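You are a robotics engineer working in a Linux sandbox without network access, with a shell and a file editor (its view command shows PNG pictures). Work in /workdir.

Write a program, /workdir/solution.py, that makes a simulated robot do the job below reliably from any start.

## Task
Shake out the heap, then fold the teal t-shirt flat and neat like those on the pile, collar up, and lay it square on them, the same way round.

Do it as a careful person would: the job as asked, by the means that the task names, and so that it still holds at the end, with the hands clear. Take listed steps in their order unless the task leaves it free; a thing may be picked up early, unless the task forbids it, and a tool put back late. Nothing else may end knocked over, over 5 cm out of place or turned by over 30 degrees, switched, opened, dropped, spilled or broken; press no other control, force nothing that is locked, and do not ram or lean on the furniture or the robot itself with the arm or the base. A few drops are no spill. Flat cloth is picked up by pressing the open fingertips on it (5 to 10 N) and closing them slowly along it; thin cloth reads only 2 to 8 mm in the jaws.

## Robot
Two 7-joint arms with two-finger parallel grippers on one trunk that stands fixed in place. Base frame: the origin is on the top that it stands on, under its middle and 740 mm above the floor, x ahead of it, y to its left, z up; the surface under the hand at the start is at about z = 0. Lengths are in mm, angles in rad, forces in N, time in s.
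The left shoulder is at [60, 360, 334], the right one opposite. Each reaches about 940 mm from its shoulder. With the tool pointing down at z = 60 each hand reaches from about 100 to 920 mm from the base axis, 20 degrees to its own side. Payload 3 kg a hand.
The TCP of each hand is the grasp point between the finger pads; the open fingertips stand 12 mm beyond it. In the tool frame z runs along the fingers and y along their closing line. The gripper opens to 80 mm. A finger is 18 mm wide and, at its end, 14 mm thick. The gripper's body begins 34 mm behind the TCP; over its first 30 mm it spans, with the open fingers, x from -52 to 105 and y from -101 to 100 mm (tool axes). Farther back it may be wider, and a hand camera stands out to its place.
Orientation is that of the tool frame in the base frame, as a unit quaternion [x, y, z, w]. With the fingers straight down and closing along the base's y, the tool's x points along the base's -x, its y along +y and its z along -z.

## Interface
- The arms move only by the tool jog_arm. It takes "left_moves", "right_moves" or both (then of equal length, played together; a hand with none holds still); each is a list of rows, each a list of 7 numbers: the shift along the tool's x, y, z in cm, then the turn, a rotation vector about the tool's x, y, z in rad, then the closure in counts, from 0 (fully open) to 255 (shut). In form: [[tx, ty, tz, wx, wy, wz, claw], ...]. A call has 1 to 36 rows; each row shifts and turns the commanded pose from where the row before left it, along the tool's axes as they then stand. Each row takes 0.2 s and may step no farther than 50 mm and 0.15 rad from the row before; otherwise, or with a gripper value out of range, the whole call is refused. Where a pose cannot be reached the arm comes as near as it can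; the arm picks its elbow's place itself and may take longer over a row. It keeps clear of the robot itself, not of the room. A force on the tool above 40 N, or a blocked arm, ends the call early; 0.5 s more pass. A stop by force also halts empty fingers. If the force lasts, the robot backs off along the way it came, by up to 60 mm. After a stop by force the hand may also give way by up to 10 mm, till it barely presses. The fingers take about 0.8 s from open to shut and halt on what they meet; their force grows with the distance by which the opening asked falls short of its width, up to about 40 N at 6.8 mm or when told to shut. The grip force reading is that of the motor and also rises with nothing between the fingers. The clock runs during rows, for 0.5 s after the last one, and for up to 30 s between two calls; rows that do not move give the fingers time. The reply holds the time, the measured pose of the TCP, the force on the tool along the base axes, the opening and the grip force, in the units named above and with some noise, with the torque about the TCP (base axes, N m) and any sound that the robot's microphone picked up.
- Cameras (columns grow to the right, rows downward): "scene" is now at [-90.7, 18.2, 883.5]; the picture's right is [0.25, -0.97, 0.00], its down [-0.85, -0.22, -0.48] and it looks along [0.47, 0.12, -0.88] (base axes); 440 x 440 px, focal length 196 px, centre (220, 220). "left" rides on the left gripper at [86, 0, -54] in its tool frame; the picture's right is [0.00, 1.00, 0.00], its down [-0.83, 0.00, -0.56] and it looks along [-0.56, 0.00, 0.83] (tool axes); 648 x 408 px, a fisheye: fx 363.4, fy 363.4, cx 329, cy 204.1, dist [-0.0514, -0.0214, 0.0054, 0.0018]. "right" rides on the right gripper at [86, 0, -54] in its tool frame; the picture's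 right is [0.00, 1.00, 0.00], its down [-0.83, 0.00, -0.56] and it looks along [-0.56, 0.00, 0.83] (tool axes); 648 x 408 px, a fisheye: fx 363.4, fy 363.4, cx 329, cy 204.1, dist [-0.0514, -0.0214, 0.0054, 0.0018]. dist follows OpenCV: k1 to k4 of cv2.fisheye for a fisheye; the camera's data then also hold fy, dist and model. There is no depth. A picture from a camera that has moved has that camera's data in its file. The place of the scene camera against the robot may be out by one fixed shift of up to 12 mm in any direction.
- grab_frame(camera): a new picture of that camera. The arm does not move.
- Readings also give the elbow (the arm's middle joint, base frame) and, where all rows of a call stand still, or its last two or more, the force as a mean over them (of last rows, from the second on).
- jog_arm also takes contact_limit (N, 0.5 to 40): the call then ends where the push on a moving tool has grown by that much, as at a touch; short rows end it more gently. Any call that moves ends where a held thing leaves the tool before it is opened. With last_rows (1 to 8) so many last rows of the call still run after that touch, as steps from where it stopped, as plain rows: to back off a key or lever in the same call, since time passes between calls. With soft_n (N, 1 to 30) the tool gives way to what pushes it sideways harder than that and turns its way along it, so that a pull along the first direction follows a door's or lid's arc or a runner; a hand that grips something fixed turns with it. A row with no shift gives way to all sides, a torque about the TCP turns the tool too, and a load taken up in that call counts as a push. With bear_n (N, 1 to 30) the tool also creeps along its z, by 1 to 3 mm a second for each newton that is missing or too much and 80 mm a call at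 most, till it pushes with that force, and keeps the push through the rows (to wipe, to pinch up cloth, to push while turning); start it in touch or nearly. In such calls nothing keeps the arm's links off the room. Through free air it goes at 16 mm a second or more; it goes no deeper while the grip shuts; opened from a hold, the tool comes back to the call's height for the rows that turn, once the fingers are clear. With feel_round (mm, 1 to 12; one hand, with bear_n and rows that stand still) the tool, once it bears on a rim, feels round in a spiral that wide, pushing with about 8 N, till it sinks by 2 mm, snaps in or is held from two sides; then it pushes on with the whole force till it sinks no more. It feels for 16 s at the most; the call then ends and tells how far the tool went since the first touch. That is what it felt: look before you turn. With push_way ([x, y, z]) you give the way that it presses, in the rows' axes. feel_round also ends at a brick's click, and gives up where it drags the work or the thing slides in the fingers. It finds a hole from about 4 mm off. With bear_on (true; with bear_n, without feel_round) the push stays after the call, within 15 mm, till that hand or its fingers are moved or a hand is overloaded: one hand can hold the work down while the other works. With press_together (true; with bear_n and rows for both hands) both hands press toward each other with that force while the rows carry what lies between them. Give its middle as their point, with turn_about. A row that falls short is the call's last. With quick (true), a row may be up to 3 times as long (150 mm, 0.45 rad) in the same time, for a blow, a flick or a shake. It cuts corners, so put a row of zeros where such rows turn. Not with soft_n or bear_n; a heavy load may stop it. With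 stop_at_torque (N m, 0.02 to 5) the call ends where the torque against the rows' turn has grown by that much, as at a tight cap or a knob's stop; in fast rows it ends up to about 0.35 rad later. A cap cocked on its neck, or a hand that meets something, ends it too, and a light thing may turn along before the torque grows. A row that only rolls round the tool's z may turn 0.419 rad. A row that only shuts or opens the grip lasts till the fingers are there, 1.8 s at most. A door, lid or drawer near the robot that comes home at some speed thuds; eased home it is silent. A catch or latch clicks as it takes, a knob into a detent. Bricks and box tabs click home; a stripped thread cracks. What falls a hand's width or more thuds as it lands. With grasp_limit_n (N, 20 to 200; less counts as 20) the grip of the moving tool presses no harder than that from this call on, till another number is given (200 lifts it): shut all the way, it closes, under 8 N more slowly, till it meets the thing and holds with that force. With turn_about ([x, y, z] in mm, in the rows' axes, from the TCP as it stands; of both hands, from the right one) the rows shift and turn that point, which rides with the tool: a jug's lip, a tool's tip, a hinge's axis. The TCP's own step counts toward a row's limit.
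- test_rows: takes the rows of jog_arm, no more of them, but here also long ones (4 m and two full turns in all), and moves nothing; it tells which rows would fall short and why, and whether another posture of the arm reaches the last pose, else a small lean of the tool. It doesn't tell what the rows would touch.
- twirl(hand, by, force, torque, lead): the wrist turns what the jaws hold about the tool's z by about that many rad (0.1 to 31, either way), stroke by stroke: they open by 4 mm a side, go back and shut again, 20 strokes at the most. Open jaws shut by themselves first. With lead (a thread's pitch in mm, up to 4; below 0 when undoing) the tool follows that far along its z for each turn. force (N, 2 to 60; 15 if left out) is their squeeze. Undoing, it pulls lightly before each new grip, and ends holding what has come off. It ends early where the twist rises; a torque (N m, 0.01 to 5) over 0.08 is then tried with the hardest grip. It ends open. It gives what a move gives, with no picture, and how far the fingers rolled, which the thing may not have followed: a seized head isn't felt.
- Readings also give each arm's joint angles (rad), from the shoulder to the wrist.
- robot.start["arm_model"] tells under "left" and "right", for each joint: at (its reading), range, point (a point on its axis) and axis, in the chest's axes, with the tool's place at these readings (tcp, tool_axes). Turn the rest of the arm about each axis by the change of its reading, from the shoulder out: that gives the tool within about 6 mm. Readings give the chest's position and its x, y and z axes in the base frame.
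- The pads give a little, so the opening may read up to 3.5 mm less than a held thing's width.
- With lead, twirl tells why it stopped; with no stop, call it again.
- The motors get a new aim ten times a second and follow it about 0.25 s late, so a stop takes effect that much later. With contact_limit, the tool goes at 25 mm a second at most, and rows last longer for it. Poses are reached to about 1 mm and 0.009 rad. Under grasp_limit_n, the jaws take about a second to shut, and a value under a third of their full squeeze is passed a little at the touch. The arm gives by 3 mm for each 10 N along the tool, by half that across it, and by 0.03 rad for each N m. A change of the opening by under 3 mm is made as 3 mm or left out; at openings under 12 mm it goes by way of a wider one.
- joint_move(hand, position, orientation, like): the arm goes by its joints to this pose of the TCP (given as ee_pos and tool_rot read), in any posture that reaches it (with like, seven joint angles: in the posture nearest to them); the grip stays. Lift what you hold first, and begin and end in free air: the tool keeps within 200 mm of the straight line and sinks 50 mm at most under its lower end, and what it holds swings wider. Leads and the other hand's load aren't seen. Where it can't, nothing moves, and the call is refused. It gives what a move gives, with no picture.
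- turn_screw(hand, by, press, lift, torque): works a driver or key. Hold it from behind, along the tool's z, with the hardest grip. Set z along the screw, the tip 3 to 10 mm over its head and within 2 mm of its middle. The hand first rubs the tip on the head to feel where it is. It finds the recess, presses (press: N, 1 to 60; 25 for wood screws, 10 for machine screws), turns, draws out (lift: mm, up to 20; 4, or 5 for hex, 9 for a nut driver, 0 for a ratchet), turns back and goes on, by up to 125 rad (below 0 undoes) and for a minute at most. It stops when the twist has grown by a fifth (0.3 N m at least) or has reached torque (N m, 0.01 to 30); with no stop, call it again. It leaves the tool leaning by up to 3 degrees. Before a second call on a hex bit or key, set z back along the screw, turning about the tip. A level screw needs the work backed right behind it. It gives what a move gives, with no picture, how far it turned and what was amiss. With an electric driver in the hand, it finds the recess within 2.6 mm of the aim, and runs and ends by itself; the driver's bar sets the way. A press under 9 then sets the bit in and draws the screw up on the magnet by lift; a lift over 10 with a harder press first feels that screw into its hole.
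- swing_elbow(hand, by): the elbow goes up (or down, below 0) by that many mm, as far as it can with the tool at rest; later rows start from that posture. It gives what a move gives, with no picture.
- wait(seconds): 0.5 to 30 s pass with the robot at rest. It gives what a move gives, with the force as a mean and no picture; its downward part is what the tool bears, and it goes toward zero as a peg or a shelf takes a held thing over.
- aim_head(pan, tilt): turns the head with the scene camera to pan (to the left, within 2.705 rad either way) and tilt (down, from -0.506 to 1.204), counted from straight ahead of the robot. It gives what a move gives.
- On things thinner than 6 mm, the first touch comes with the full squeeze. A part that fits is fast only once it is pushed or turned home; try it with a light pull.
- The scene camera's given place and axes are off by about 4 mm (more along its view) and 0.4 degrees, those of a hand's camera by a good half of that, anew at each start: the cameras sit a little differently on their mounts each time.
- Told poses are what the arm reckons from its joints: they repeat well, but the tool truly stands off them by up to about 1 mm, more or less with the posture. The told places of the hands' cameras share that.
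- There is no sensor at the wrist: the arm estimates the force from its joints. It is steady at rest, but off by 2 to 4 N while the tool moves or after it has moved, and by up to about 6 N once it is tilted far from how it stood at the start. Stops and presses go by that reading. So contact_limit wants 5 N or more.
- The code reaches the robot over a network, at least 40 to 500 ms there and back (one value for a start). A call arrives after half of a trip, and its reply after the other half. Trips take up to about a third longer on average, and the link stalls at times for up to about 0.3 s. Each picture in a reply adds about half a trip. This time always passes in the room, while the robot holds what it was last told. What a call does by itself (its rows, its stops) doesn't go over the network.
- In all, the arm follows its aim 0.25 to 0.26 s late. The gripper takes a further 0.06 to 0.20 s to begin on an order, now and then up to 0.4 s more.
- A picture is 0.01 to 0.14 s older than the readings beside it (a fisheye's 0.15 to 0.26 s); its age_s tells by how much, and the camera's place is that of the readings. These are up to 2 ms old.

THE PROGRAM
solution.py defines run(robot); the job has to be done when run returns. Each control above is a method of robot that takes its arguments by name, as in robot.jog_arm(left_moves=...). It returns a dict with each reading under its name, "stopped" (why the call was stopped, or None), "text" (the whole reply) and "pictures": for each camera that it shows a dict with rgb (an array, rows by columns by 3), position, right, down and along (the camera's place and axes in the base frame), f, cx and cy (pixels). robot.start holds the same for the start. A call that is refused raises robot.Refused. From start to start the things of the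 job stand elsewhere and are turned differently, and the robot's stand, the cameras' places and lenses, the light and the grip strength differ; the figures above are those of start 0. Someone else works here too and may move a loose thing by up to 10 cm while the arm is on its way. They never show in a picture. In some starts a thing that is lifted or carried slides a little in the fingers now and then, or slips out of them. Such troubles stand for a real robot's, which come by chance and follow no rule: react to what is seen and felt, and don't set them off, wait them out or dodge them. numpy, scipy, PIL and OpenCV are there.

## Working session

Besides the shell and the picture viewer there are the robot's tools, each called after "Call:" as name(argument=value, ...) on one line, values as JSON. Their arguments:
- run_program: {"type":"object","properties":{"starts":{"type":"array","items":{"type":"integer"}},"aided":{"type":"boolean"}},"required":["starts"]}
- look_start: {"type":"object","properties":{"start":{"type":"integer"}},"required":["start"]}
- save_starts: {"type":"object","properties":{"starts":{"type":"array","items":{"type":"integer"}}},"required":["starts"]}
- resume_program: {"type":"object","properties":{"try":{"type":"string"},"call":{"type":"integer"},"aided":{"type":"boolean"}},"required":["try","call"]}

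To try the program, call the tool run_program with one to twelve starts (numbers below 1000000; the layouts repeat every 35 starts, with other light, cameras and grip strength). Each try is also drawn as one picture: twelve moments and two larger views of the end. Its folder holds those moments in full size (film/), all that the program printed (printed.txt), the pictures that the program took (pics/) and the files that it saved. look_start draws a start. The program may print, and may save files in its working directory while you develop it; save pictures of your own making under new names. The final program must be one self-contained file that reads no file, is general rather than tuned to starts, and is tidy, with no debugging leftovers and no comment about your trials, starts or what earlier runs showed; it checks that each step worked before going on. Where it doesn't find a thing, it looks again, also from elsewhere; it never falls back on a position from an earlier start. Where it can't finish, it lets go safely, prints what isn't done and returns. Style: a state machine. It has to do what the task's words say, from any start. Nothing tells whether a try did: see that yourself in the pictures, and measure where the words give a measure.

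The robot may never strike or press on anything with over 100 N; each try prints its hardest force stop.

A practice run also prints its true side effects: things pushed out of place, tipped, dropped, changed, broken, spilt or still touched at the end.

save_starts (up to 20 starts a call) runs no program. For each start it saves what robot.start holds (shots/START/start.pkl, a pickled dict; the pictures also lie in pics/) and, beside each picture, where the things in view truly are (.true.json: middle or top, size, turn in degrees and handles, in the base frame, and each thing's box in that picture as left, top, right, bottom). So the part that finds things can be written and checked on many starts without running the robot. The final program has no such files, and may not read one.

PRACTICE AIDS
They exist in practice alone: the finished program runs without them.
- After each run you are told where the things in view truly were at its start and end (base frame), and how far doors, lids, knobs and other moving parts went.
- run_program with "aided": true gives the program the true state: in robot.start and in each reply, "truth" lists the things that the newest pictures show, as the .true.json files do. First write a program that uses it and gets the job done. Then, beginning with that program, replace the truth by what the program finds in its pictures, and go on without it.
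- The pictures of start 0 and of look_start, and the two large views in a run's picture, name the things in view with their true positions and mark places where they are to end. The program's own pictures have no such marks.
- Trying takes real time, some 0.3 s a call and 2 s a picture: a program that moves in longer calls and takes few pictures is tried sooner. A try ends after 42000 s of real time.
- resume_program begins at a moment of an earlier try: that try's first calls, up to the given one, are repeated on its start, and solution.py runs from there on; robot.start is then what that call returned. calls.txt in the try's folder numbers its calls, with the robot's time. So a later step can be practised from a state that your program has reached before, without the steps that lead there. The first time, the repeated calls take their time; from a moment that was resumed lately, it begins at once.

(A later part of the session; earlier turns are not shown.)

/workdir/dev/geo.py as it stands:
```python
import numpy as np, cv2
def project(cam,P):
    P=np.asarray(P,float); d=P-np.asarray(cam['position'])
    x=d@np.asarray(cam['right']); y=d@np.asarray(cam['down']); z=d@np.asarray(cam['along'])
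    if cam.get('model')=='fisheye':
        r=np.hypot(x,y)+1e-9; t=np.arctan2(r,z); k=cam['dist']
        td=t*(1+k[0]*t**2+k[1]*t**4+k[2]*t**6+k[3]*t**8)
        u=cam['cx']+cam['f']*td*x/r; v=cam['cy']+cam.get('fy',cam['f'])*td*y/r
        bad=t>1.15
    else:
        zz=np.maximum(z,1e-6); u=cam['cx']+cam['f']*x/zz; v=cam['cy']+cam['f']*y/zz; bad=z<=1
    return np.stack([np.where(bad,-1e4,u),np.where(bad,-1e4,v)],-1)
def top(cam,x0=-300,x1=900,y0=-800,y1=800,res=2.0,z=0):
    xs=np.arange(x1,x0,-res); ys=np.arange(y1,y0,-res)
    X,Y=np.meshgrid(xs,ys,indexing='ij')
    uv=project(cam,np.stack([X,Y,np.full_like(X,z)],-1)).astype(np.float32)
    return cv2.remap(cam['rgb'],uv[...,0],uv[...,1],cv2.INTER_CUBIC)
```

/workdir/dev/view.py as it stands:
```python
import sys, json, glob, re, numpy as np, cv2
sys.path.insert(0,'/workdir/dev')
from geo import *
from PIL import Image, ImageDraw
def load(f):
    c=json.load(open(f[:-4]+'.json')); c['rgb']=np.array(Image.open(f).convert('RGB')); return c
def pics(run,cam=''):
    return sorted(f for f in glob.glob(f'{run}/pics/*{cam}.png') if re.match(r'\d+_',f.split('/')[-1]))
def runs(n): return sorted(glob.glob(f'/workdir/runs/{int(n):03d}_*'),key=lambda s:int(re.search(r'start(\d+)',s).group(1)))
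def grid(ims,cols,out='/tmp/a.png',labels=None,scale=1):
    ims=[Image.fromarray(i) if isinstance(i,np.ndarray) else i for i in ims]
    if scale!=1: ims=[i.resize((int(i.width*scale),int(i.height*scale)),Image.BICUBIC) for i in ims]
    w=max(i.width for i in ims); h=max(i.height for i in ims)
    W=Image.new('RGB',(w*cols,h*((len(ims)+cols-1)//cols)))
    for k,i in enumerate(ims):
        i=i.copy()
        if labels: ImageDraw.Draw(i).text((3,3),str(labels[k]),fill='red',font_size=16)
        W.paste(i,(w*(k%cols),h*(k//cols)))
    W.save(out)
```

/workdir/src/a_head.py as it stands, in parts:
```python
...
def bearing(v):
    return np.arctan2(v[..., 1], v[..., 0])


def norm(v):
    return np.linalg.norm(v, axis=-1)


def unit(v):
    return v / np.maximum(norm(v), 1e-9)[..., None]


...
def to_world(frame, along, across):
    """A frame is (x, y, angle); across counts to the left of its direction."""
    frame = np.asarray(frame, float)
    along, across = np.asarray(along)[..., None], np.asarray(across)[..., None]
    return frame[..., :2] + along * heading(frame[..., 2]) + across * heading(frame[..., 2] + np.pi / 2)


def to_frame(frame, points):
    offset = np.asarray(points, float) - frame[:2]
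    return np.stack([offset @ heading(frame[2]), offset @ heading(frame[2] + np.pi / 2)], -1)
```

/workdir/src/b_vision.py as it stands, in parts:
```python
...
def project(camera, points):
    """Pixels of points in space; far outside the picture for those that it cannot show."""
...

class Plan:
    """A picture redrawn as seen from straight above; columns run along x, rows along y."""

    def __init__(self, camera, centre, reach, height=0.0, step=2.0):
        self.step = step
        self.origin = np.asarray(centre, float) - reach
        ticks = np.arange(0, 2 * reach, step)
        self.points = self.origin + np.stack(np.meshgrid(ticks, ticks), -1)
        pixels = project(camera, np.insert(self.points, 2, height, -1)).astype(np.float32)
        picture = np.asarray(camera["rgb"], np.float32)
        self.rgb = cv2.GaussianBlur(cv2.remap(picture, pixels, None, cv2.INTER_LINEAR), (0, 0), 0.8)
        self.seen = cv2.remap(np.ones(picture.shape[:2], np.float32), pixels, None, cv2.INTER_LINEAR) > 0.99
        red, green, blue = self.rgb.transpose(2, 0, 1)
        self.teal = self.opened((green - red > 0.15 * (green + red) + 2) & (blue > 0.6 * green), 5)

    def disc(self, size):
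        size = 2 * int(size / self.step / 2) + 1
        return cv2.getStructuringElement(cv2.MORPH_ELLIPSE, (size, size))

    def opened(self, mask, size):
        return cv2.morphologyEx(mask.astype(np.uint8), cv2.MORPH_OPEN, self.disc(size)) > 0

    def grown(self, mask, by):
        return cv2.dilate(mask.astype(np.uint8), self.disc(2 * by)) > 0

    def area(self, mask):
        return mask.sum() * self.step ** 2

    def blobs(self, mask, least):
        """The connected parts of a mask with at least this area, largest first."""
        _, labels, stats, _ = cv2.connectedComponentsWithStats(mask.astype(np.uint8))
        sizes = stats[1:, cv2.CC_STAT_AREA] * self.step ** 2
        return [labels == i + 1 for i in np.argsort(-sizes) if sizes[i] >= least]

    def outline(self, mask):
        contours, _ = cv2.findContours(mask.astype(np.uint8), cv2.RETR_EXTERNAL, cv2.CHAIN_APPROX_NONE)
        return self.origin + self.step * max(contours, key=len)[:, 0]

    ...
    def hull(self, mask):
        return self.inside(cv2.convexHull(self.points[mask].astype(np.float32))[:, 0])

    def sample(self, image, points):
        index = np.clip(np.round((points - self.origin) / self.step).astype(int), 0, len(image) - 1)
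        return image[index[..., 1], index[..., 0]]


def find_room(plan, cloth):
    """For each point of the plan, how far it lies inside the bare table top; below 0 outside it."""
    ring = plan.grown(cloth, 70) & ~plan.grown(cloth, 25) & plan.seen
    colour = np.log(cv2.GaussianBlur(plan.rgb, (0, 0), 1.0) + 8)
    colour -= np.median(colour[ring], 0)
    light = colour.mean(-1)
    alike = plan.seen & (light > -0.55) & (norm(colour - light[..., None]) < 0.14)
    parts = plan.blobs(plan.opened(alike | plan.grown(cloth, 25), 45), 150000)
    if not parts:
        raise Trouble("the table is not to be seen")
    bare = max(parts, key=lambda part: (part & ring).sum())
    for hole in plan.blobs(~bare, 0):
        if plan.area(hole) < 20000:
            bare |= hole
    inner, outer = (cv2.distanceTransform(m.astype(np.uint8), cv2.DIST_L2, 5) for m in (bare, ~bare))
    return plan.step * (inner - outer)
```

View /tmp/a.png

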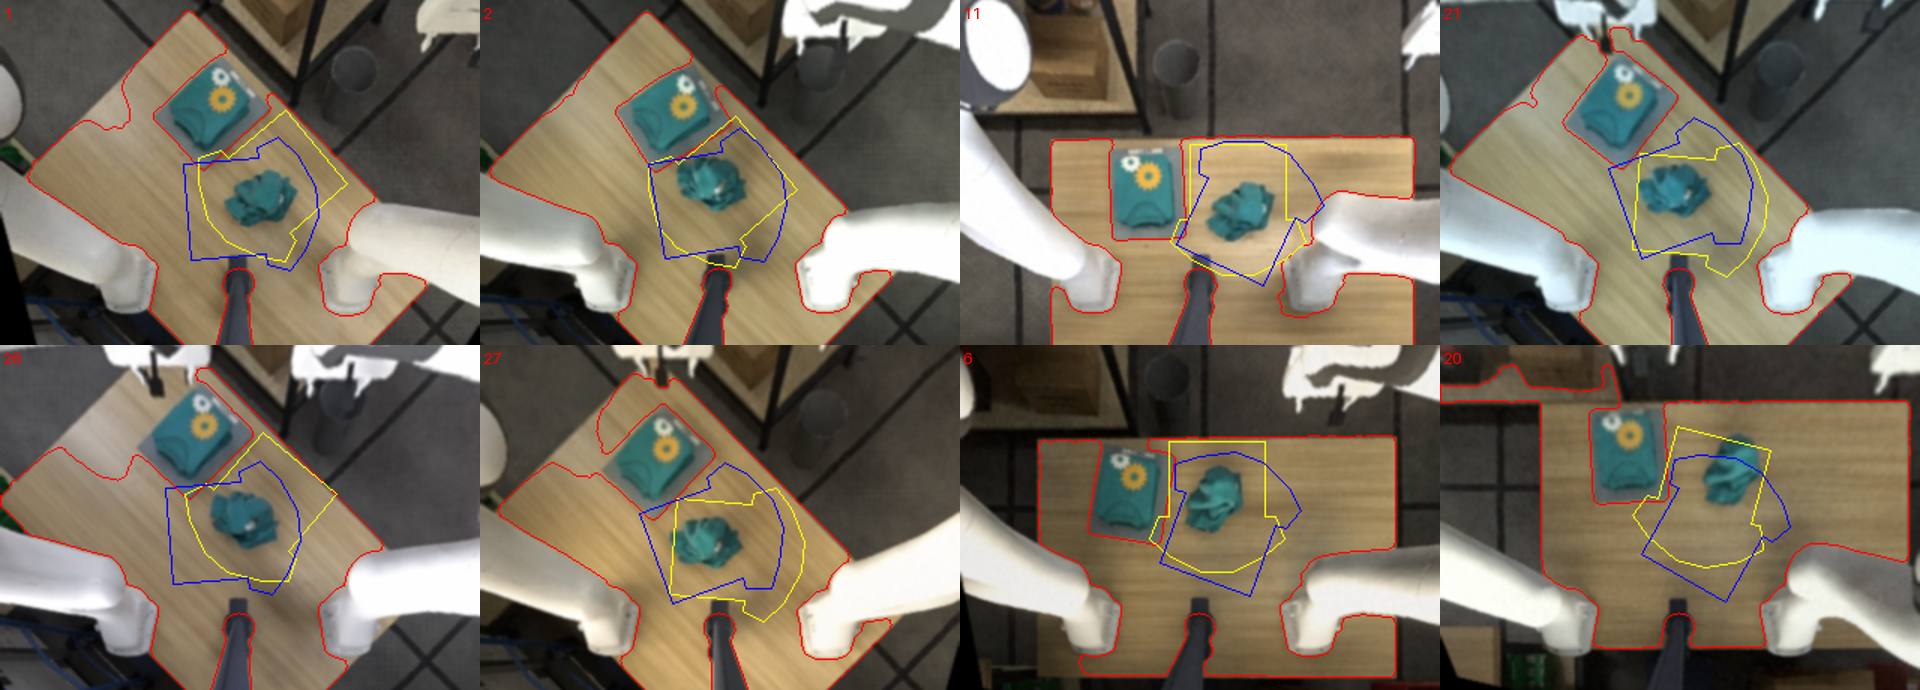

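```bash
cd /workdir; python3 -c "
import sys; sys.path.insert(0,'dev')
from view import *
ims=[];lab=[]
for r in runs(7):
    L=[l for l in open(r+'/log.txt') if l.startswith('SNAP laid')][0]; T=eval(L[L.index('{'):])
    c=load(pics(r,'left')[1]); y1=T['own_corners'][3][1]+110
    im=top(c,220,580,y1-500,y1,res=1).copy()
    for k,q in enumerate(T['own_corners']+[T['neck']]):
        cv2.circle(im,(int(y1-q[1]),int(580-q[0])),5,[(255,0,0),(255,128,0),(255,255,0),(255,0,255),(255,255,255)][k],1)
    ims.append(im); lab.append(r.split('start')[1]); print(lab[-1],T['own_corners'])
grid(ims,4,'/tmp/a.png',lab)
"; sed -n 1,12p runs/007_start7/log.txt | cut -c1-250
```

```text
0 [[417.0, 7.0, 2.0], [326.0, -93.0, 21.0], [402.0, -370.0, 62.0], [324.0, 42.0, 9.0]]
3 [[362.0, 15.0, 2.0], [324.0, -117.0, 30.0], [400.0, -399.0, 66.0], [298.0, 17.0, 13.0]]
5 [[395.0, -58.0, 1.0], [413.0, -121.0, 13.0], [402.0, -398.0, 65.0], [375.0, 23.0, 7.0]]
7 [[407.0, 36.0, 2.0], [334.0, -90.0, 28.0], [402.0, -369.0, 65.0], [309.0, 41.0, 12.0]]
14 [[392.0, -29.0, 2.0], [352.0, -78.0, 25.0], [401.0, -371.0, 65.0], [374.0, 59.0, 7.0]]
15 [[396.0, 46.0, 2.0], [332.0, -90.0, 23.0], [402.0, -369.0, 64.0], [321.0, 50.0, 14.0]]
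16 [[391.0, -24.0, 2.0], [367.0, -77.0, 36.0], [395.0, -369.0, 66.0], [355.0, 45.0, 2.0]]
17 [[424.0, -14.0, 2.0], [401.0, -101.0, 1.0], [400.0, -370.0, 53.0], [412.0, 51.0, 1.0]]
19 [[406.0, -15.0, 2.0], [331.0, -81.0, 24.0], [399.0, -371.0, 66.0], [354.0, 62.0, 7.0]]
23 [[403.0, 9.0, 2.0], [312.0, -97.0, 17.0], [401.0, -370.0, 62.0], [300.0, 44.0, 14.0]]
25 [[386.0, -11.0, 2.0], [443.0, -85.0, 1.0], [397.0, -370.0, 54.0], [384.0, 57.0, 9.0]]
34 [[371.0, 20.0, 6.0], [321.0, -122.0, 23.0], [400.0, -409.0, 55.0], [288.0, 8.0, 14.0]]
  jog 7 real 2 t 3.9 None [('left', [400.0, 520.0, 400.0], [401.0, 519.3, 399.7], 80.0, [-0.3, 0.5, 0.1]), ('right', [398.0, 112.0, 250.0], [398.4, 110.7, 250.5], 80.0, [-1.0, -1.4, -0.4])]
  jog 6 real 13 t 5.7 None [('right', [403.0, 106.0, 16.0], [402.7, 105.7, 16.0], 40.0, [1.1, -1.1, 3.1])]
  jog 7 real 183 t 13.2 None [('right', [403.0, 106.0, 16.0], [404.2, 105.9, 15.6], 3.5, [1.1, -1.9, 6.1])]
    {'left_mean force': [-0.36, 0.79, -0.12], 'right_mean force': [1.86, -1.86, 6.84]}
  jog 12 real 74 t 16.9 None [('right', [400.0, 100.0, 540.0], [398.2, 100.4, 537.4], 3.2, [0.2, -0.6, -0.7])]
SNAP lifted scene {'name': 'teal t-shirt', 'centre': [375.0, 99.0, 281.0], 'corners': [[443.0, 106.0, 129.0], [347.0, 167.0, 180.0], [301.0, 88.0, 85.0], [406.0, 32.0, 144.0]], 'top_z': 543.0, 'own_corners': [[418.0, 84.0, 68.0], [337.0, 84.0, 224.0]
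  jog 15 real 72 t 21.3 None [('right', [400.0, -370.0, 70.0], [400.6, -369.1, 71.3], 3.2, [0.5, -0.8, 0.0]), ('left', [454.0, 40.0, 364.0], [453.1, 41.4, 365.4], 80.0, [-0.3, -0.4, -0.3])]
SNAP laid left {'name': 'teal t-shirt', 'centre': [370.0, -153.0, 19.0], 'corners': [[426.0, -374.0, 46.0], [407.0, 36.0, 2.0], [285.0, 24.0, 14.0], [347.0, -367.0, 45.0]], 'top_z': 78.0, 'own_corners': [[407.0, 36.0, 2.0], [334.0, -90.0, 28.0], [402
  jog 9 real 48 t 23.7 None [('left', [311.0, 33.0, 16.0], [310.5, 33.0, 16.6], 40.0, [-0.1, 0.2, 3.8])]
  jog 7 real 151 t 30.9 None [('left', [310.0, 33.0, 17.0], [311.1, 32.0, 16.3], 2.9, [0.1, -1.5, 6.5])]
    {'left_mean force': [0.48, -0.9, 6.61], 'right_mean force': [0.32, -0.64, 0.09]}
  jog 13 real 51 t 34.0 None [('right', [640.0, -280.0, 380.0], [639.8, -279.6, 379.3], 3.2, [-0.8, 3.2, -1.5]), ('left', [640.0, 160.0, 380.0], [641.0, 161.8, 376.1], 2.9, [-0.6, -2.9, -1.3])]
```

View /tmp/a.png

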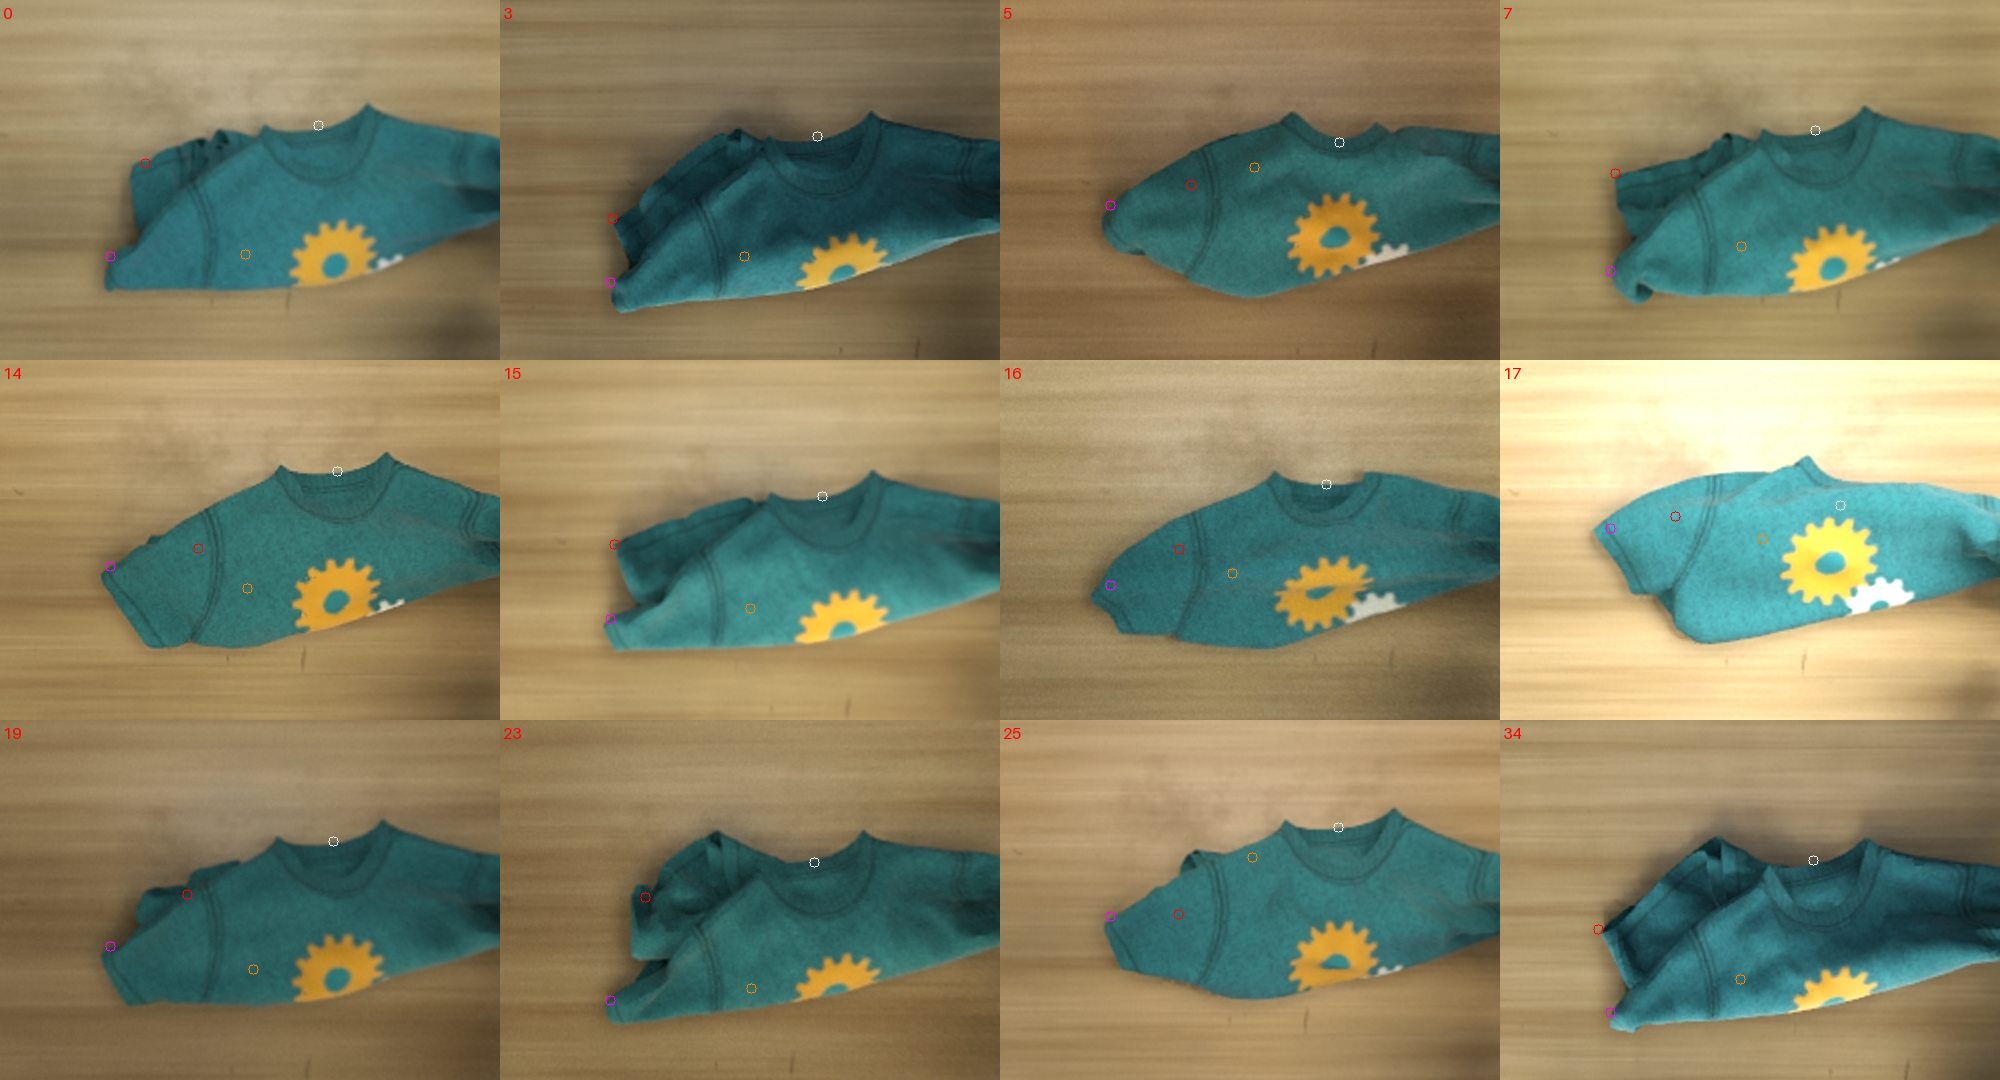

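```bash
cd /workdir; python3 - <<'EOF'
s=open('src/b_vision.py').read()
i=s.index('class Plan:'); j=s.index('    def disc(')
s=s[:i]+'''class Plan:
    """Pictures redrawn as seen from straight above; columns run along x, rows along y."""

    def __init__(self, cameras, centre, reach, height=0.0, step=2.0):
        self.step = step
        self.origin = np.asarray(centre, float) - reach
        ticks = np.arange(0, 2 * reach, step)
        self.points = self.origin + np.stack(np.meshgrid(ticks, ticks), -1)
        self.rgb = np.zeros(self.points.shape[:2] + (3,), np.float32)
        self.seen = np.zeros(self.points.shape[:2], bool)
        for camera in cameras:
            pixels = project(camera, np.insert(self.points, 2, height, -1)).astype(np.float32)
            fresh = in_view(camera, pixels) & ~self.seen
            self.rgb[fresh] = cv2.remap(np.asarray(camera["rgb"], np.float32), pixels, None, cv2.INTER_LINEAR)[fresh]
            self.seen |= fresh
        self.rgb = cv2.GaussianBlur(self.rgb, (0, 0), 0.8)
        red, green, blue = self.rgb.transpose(2, 0, 1)
        self.teal = self.opened((green - red > 0.15 * (green + red) + 2) & (blue > 0.6 * green), 5)
        self.orange = self.opened((blue < 0.47 * green) & (red > 0.95 * green) & (red > 40), 9)

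'''+s[j:]
s=s.replace('''class Plan:''','''def in_view(camera, pixels):
    """Which pixels lie in the picture and, for a hand's camera, clear of its open fingers."""
    rows, columns = np.shape(camera["rgb"])[:2]
    inside = ((pixels >= 1) & (pixels <= (columns - 2, rows - 2))).all(-1)
    if camera.get("model") != "fisheye":
        return inside
    x, y = np.moveaxis((pixels - (camera["cx"], camera["cy"])) / camera["f"], -1, 0)
    return inside & ~((y > 0.21) & (abs(x) > 0.28))


class Plan:''')
s=s.replace("return plan.step * (inner - outer)","return plan.step * (inner - outer)")
s+='''

def box(frame, length, width):
    return to_world(frame, np.array([1, 1, -1, -1]) * length / 2, np.array([1, -1, -1, 1]) * width / 2)


def find_gear(plan, near, within):
    """The middle of the orange gear that is printed on the chest, or None."""
    middles = [plan.points[plan.hull(blob)].mean(0) for blob in plan.blobs(plan.orange, 900) if plan.area(blob) < 9000]
    middles = [middle for middle in middles if norm(middle - near) < within]
    return min(middles, key=lambda middle: norm(middle - near), default=None)


def fit_box(points, angle):
    """Frame, length and width of the rectangle that an outline follows, turned about like angle."""
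    def misfit(frame):
        local = to_frame(frame, points)
        low, high = np.percentile(local, [4, 96], axis=0)
        return np.minimum(np.minimum(abs(local - low), abs(local - high)).min(-1), 8).mean()

    frame = min((np.array([0, 0, angle + turn]) for turn in np.radians(np.arange(-30, 30, 0.5))), key=misfit)
    local = to_frame(frame, points)
    low, high = np.percentile(local, [2, 98], axis=0)
    frame[:2] = to_world(frame, *(low + high) / 2)
    return frame, *(high - low)


class Cloth:
    """The shirt as one look shows it."""

    def __init__(self, plan, teal):
        self.plan = plan
        self.outline = plan.outline(teal)
        self.mask = plan.inside(self.outline)
        self.middle = plan.points[self.mask].mean(0)
        self.area = plan.area(self.mask)
        self.print_shows = plan.area(plan.opened(self.mask & ~teal, 9)) > 1500
        self.gear = find_gear(plan, self.middle, 250)

    def tip(self, reach):
        """The point of the outline where reach is greatest, and the way in which it points."""
        tip = self.outline[np.argmax(reach)]
        near = self.plan.points[self.mask & (norm(self.plan.points - tip) < 70)]
        return tip, unit(tip - near.mean(0))

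    def find_hem(self):
        """The frame of the edge that looks most like the hem with its two sides, and its misfit."""
        corners = cv2.convexHull(self.outline.astype(np.float32))[:, 0]
        pairs = np.array([(p, q) for p, q in itertools.permutations(corners, 2) if abs(norm(p - q) - BODY_WIDTH) < 45])
        if not len(pairs):
            return None, np.inf
        frames = np.c_[pairs.mean(1), bearing(pairs[:, 0] - pairs[:, 1]) - np.pi / 2]
        sides, half = np.arange(15, 190, 25), BODY_WIDTH / 2 - 2
        stations = to_world(frames[:, None], np.r_[np.zeros(13), sides, sides],
                            np.r_[np.linspace(-half, half, 13), 0 * sides + half, 0 * sides - half])
        edge = np.where(self.mask, *(cv2.distanceTransform(m.astype(np.uint8), cv2.DIST_L2, 5) for m in (self.mask, ~self.mask)))
        misfit = np.minimum(self.plan.sample(edge, stations) * self.plan.step, 40).mean(-1)
        misfit += 40 * ~self.plan.sample(self.mask, to_world(frames, 100, 0))
        return frames[np.argmin(misfit)], misfit.min()

    def side(self, frame, sign, along):
        """How far the cloth reaches out to one side of the frame at these places along it."""
        local = to_frame(frame, self.outline)
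        return np.where(abs(local[:, 0] - np.asarray(along)[:, None]) < 3, sign * local[:, 1], -500).max(-1)

    def end(self, frame, sign, across):
        """Where the cloth ends (sign 1) or begins (-1) along the frame at these places across it."""
        local = to_frame(frame, self.outline)
        return sign * np.where(abs(local[:, 1] - np.asarray(across)[:, None]) < 3, sign * local[:, 0], -900).max(-1)

    def squared(self, frame, widths):
        """The frame set true to the hem and to those sides (sign: half width) that are named."""
        along = np.arange(30, 210, 10)
        for _ in range(3):
            lines = [sign * (straight(along, self.side(frame, sign, along)) - (0, half)) for sign, half in widths.items()]
            slope, shift = np.clip(np.mean(lines, 0), (-0.15, -40), (0.15, 40))
            hem = np.clip(np.median(self.end(frame, -1, np.arange(-60, 61, 10))), -60, 60)
            frame = np.r_[to_world(frame, hem, shift), frame[2] + np.arctan(slope)]
        return frame

    def collar(self, frame):
        """The two points where the collar stands out farthest, in the frame's terms."""
        local = to_frame(frame, self.outline)
        halves = (local[(sign * local[:, 1] > 15) & (sign * local[:, 1] < 85)] for sign in (1, -1))
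        return np.array([half[np.argmax(half[:, 0])] if len(half) else (0, 0) for half in halves])


def straight(x, y):
    """Slope and offset of a line through points, heedless of a few stray ones."""
    first, second = np.triu_indices(len(x), 3)
    slope = np.median((y[second] - y[first]) / (x[second] - x[first]))
    return np.array([slope, np.median(y - slope * x)])
'''
open('src/b_vision.py','w').write(s)
EOF
cat > /tmp/t.py <<'EOF'
import sys,pickle; sys.path.insert(0,'dev')
from view import *
for f in ('a_head','b_vision'): exec(open(f'src/{f}.py').read())
ims=[];lab=[]
def px(p,q): return ((np.asarray(q)-p.origin)/p.step).round().astype(np.int32)
for r in runs(6)+runs(7):
  for f in pics(r,'right')[1:]:
    c=load(f)
    if c['along'][2]>-0.9: continue
    p=Plan([c],(400,c['position'][1]),330,4)
    B=p.blobs(p.teal,8000)
    if not B: continue
    C=Cloth(p,B[0]); F,m=C.find_hem()
    im=p.rgb.clip(0,255).astype(np.uint8).copy()
    cv2.polylines(im,[px(p,C.outline)],True,(255,255,0),1)
    if m<12:
        F=C.squared(F,{1:160,-1:160})
        cv2.polylines(im,[px(p,to_world(F,[200,0,0,200],[160,160,-160,-160]))],False,(255,0,0),1)
        for q in C.collar(F): cv2.circle(im,tuple(map(int,px(p,to_world(F,*q)))),3,(255,0,255),1)
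    ims.append(im.transpose(1,0,2)[::-1,::-1].copy()); lab.append('%s %.1f %d %s'%(r[-9:],m,C.print_shows,C.collar(F).round().astype(int).tolist() if m<12 else ''))
print(len(ims))
grid(ims[:42],7,'/tmp/a.png',lab,scale=0.87)
EOF
python3 /tmp/t.py
```

```text
43
```

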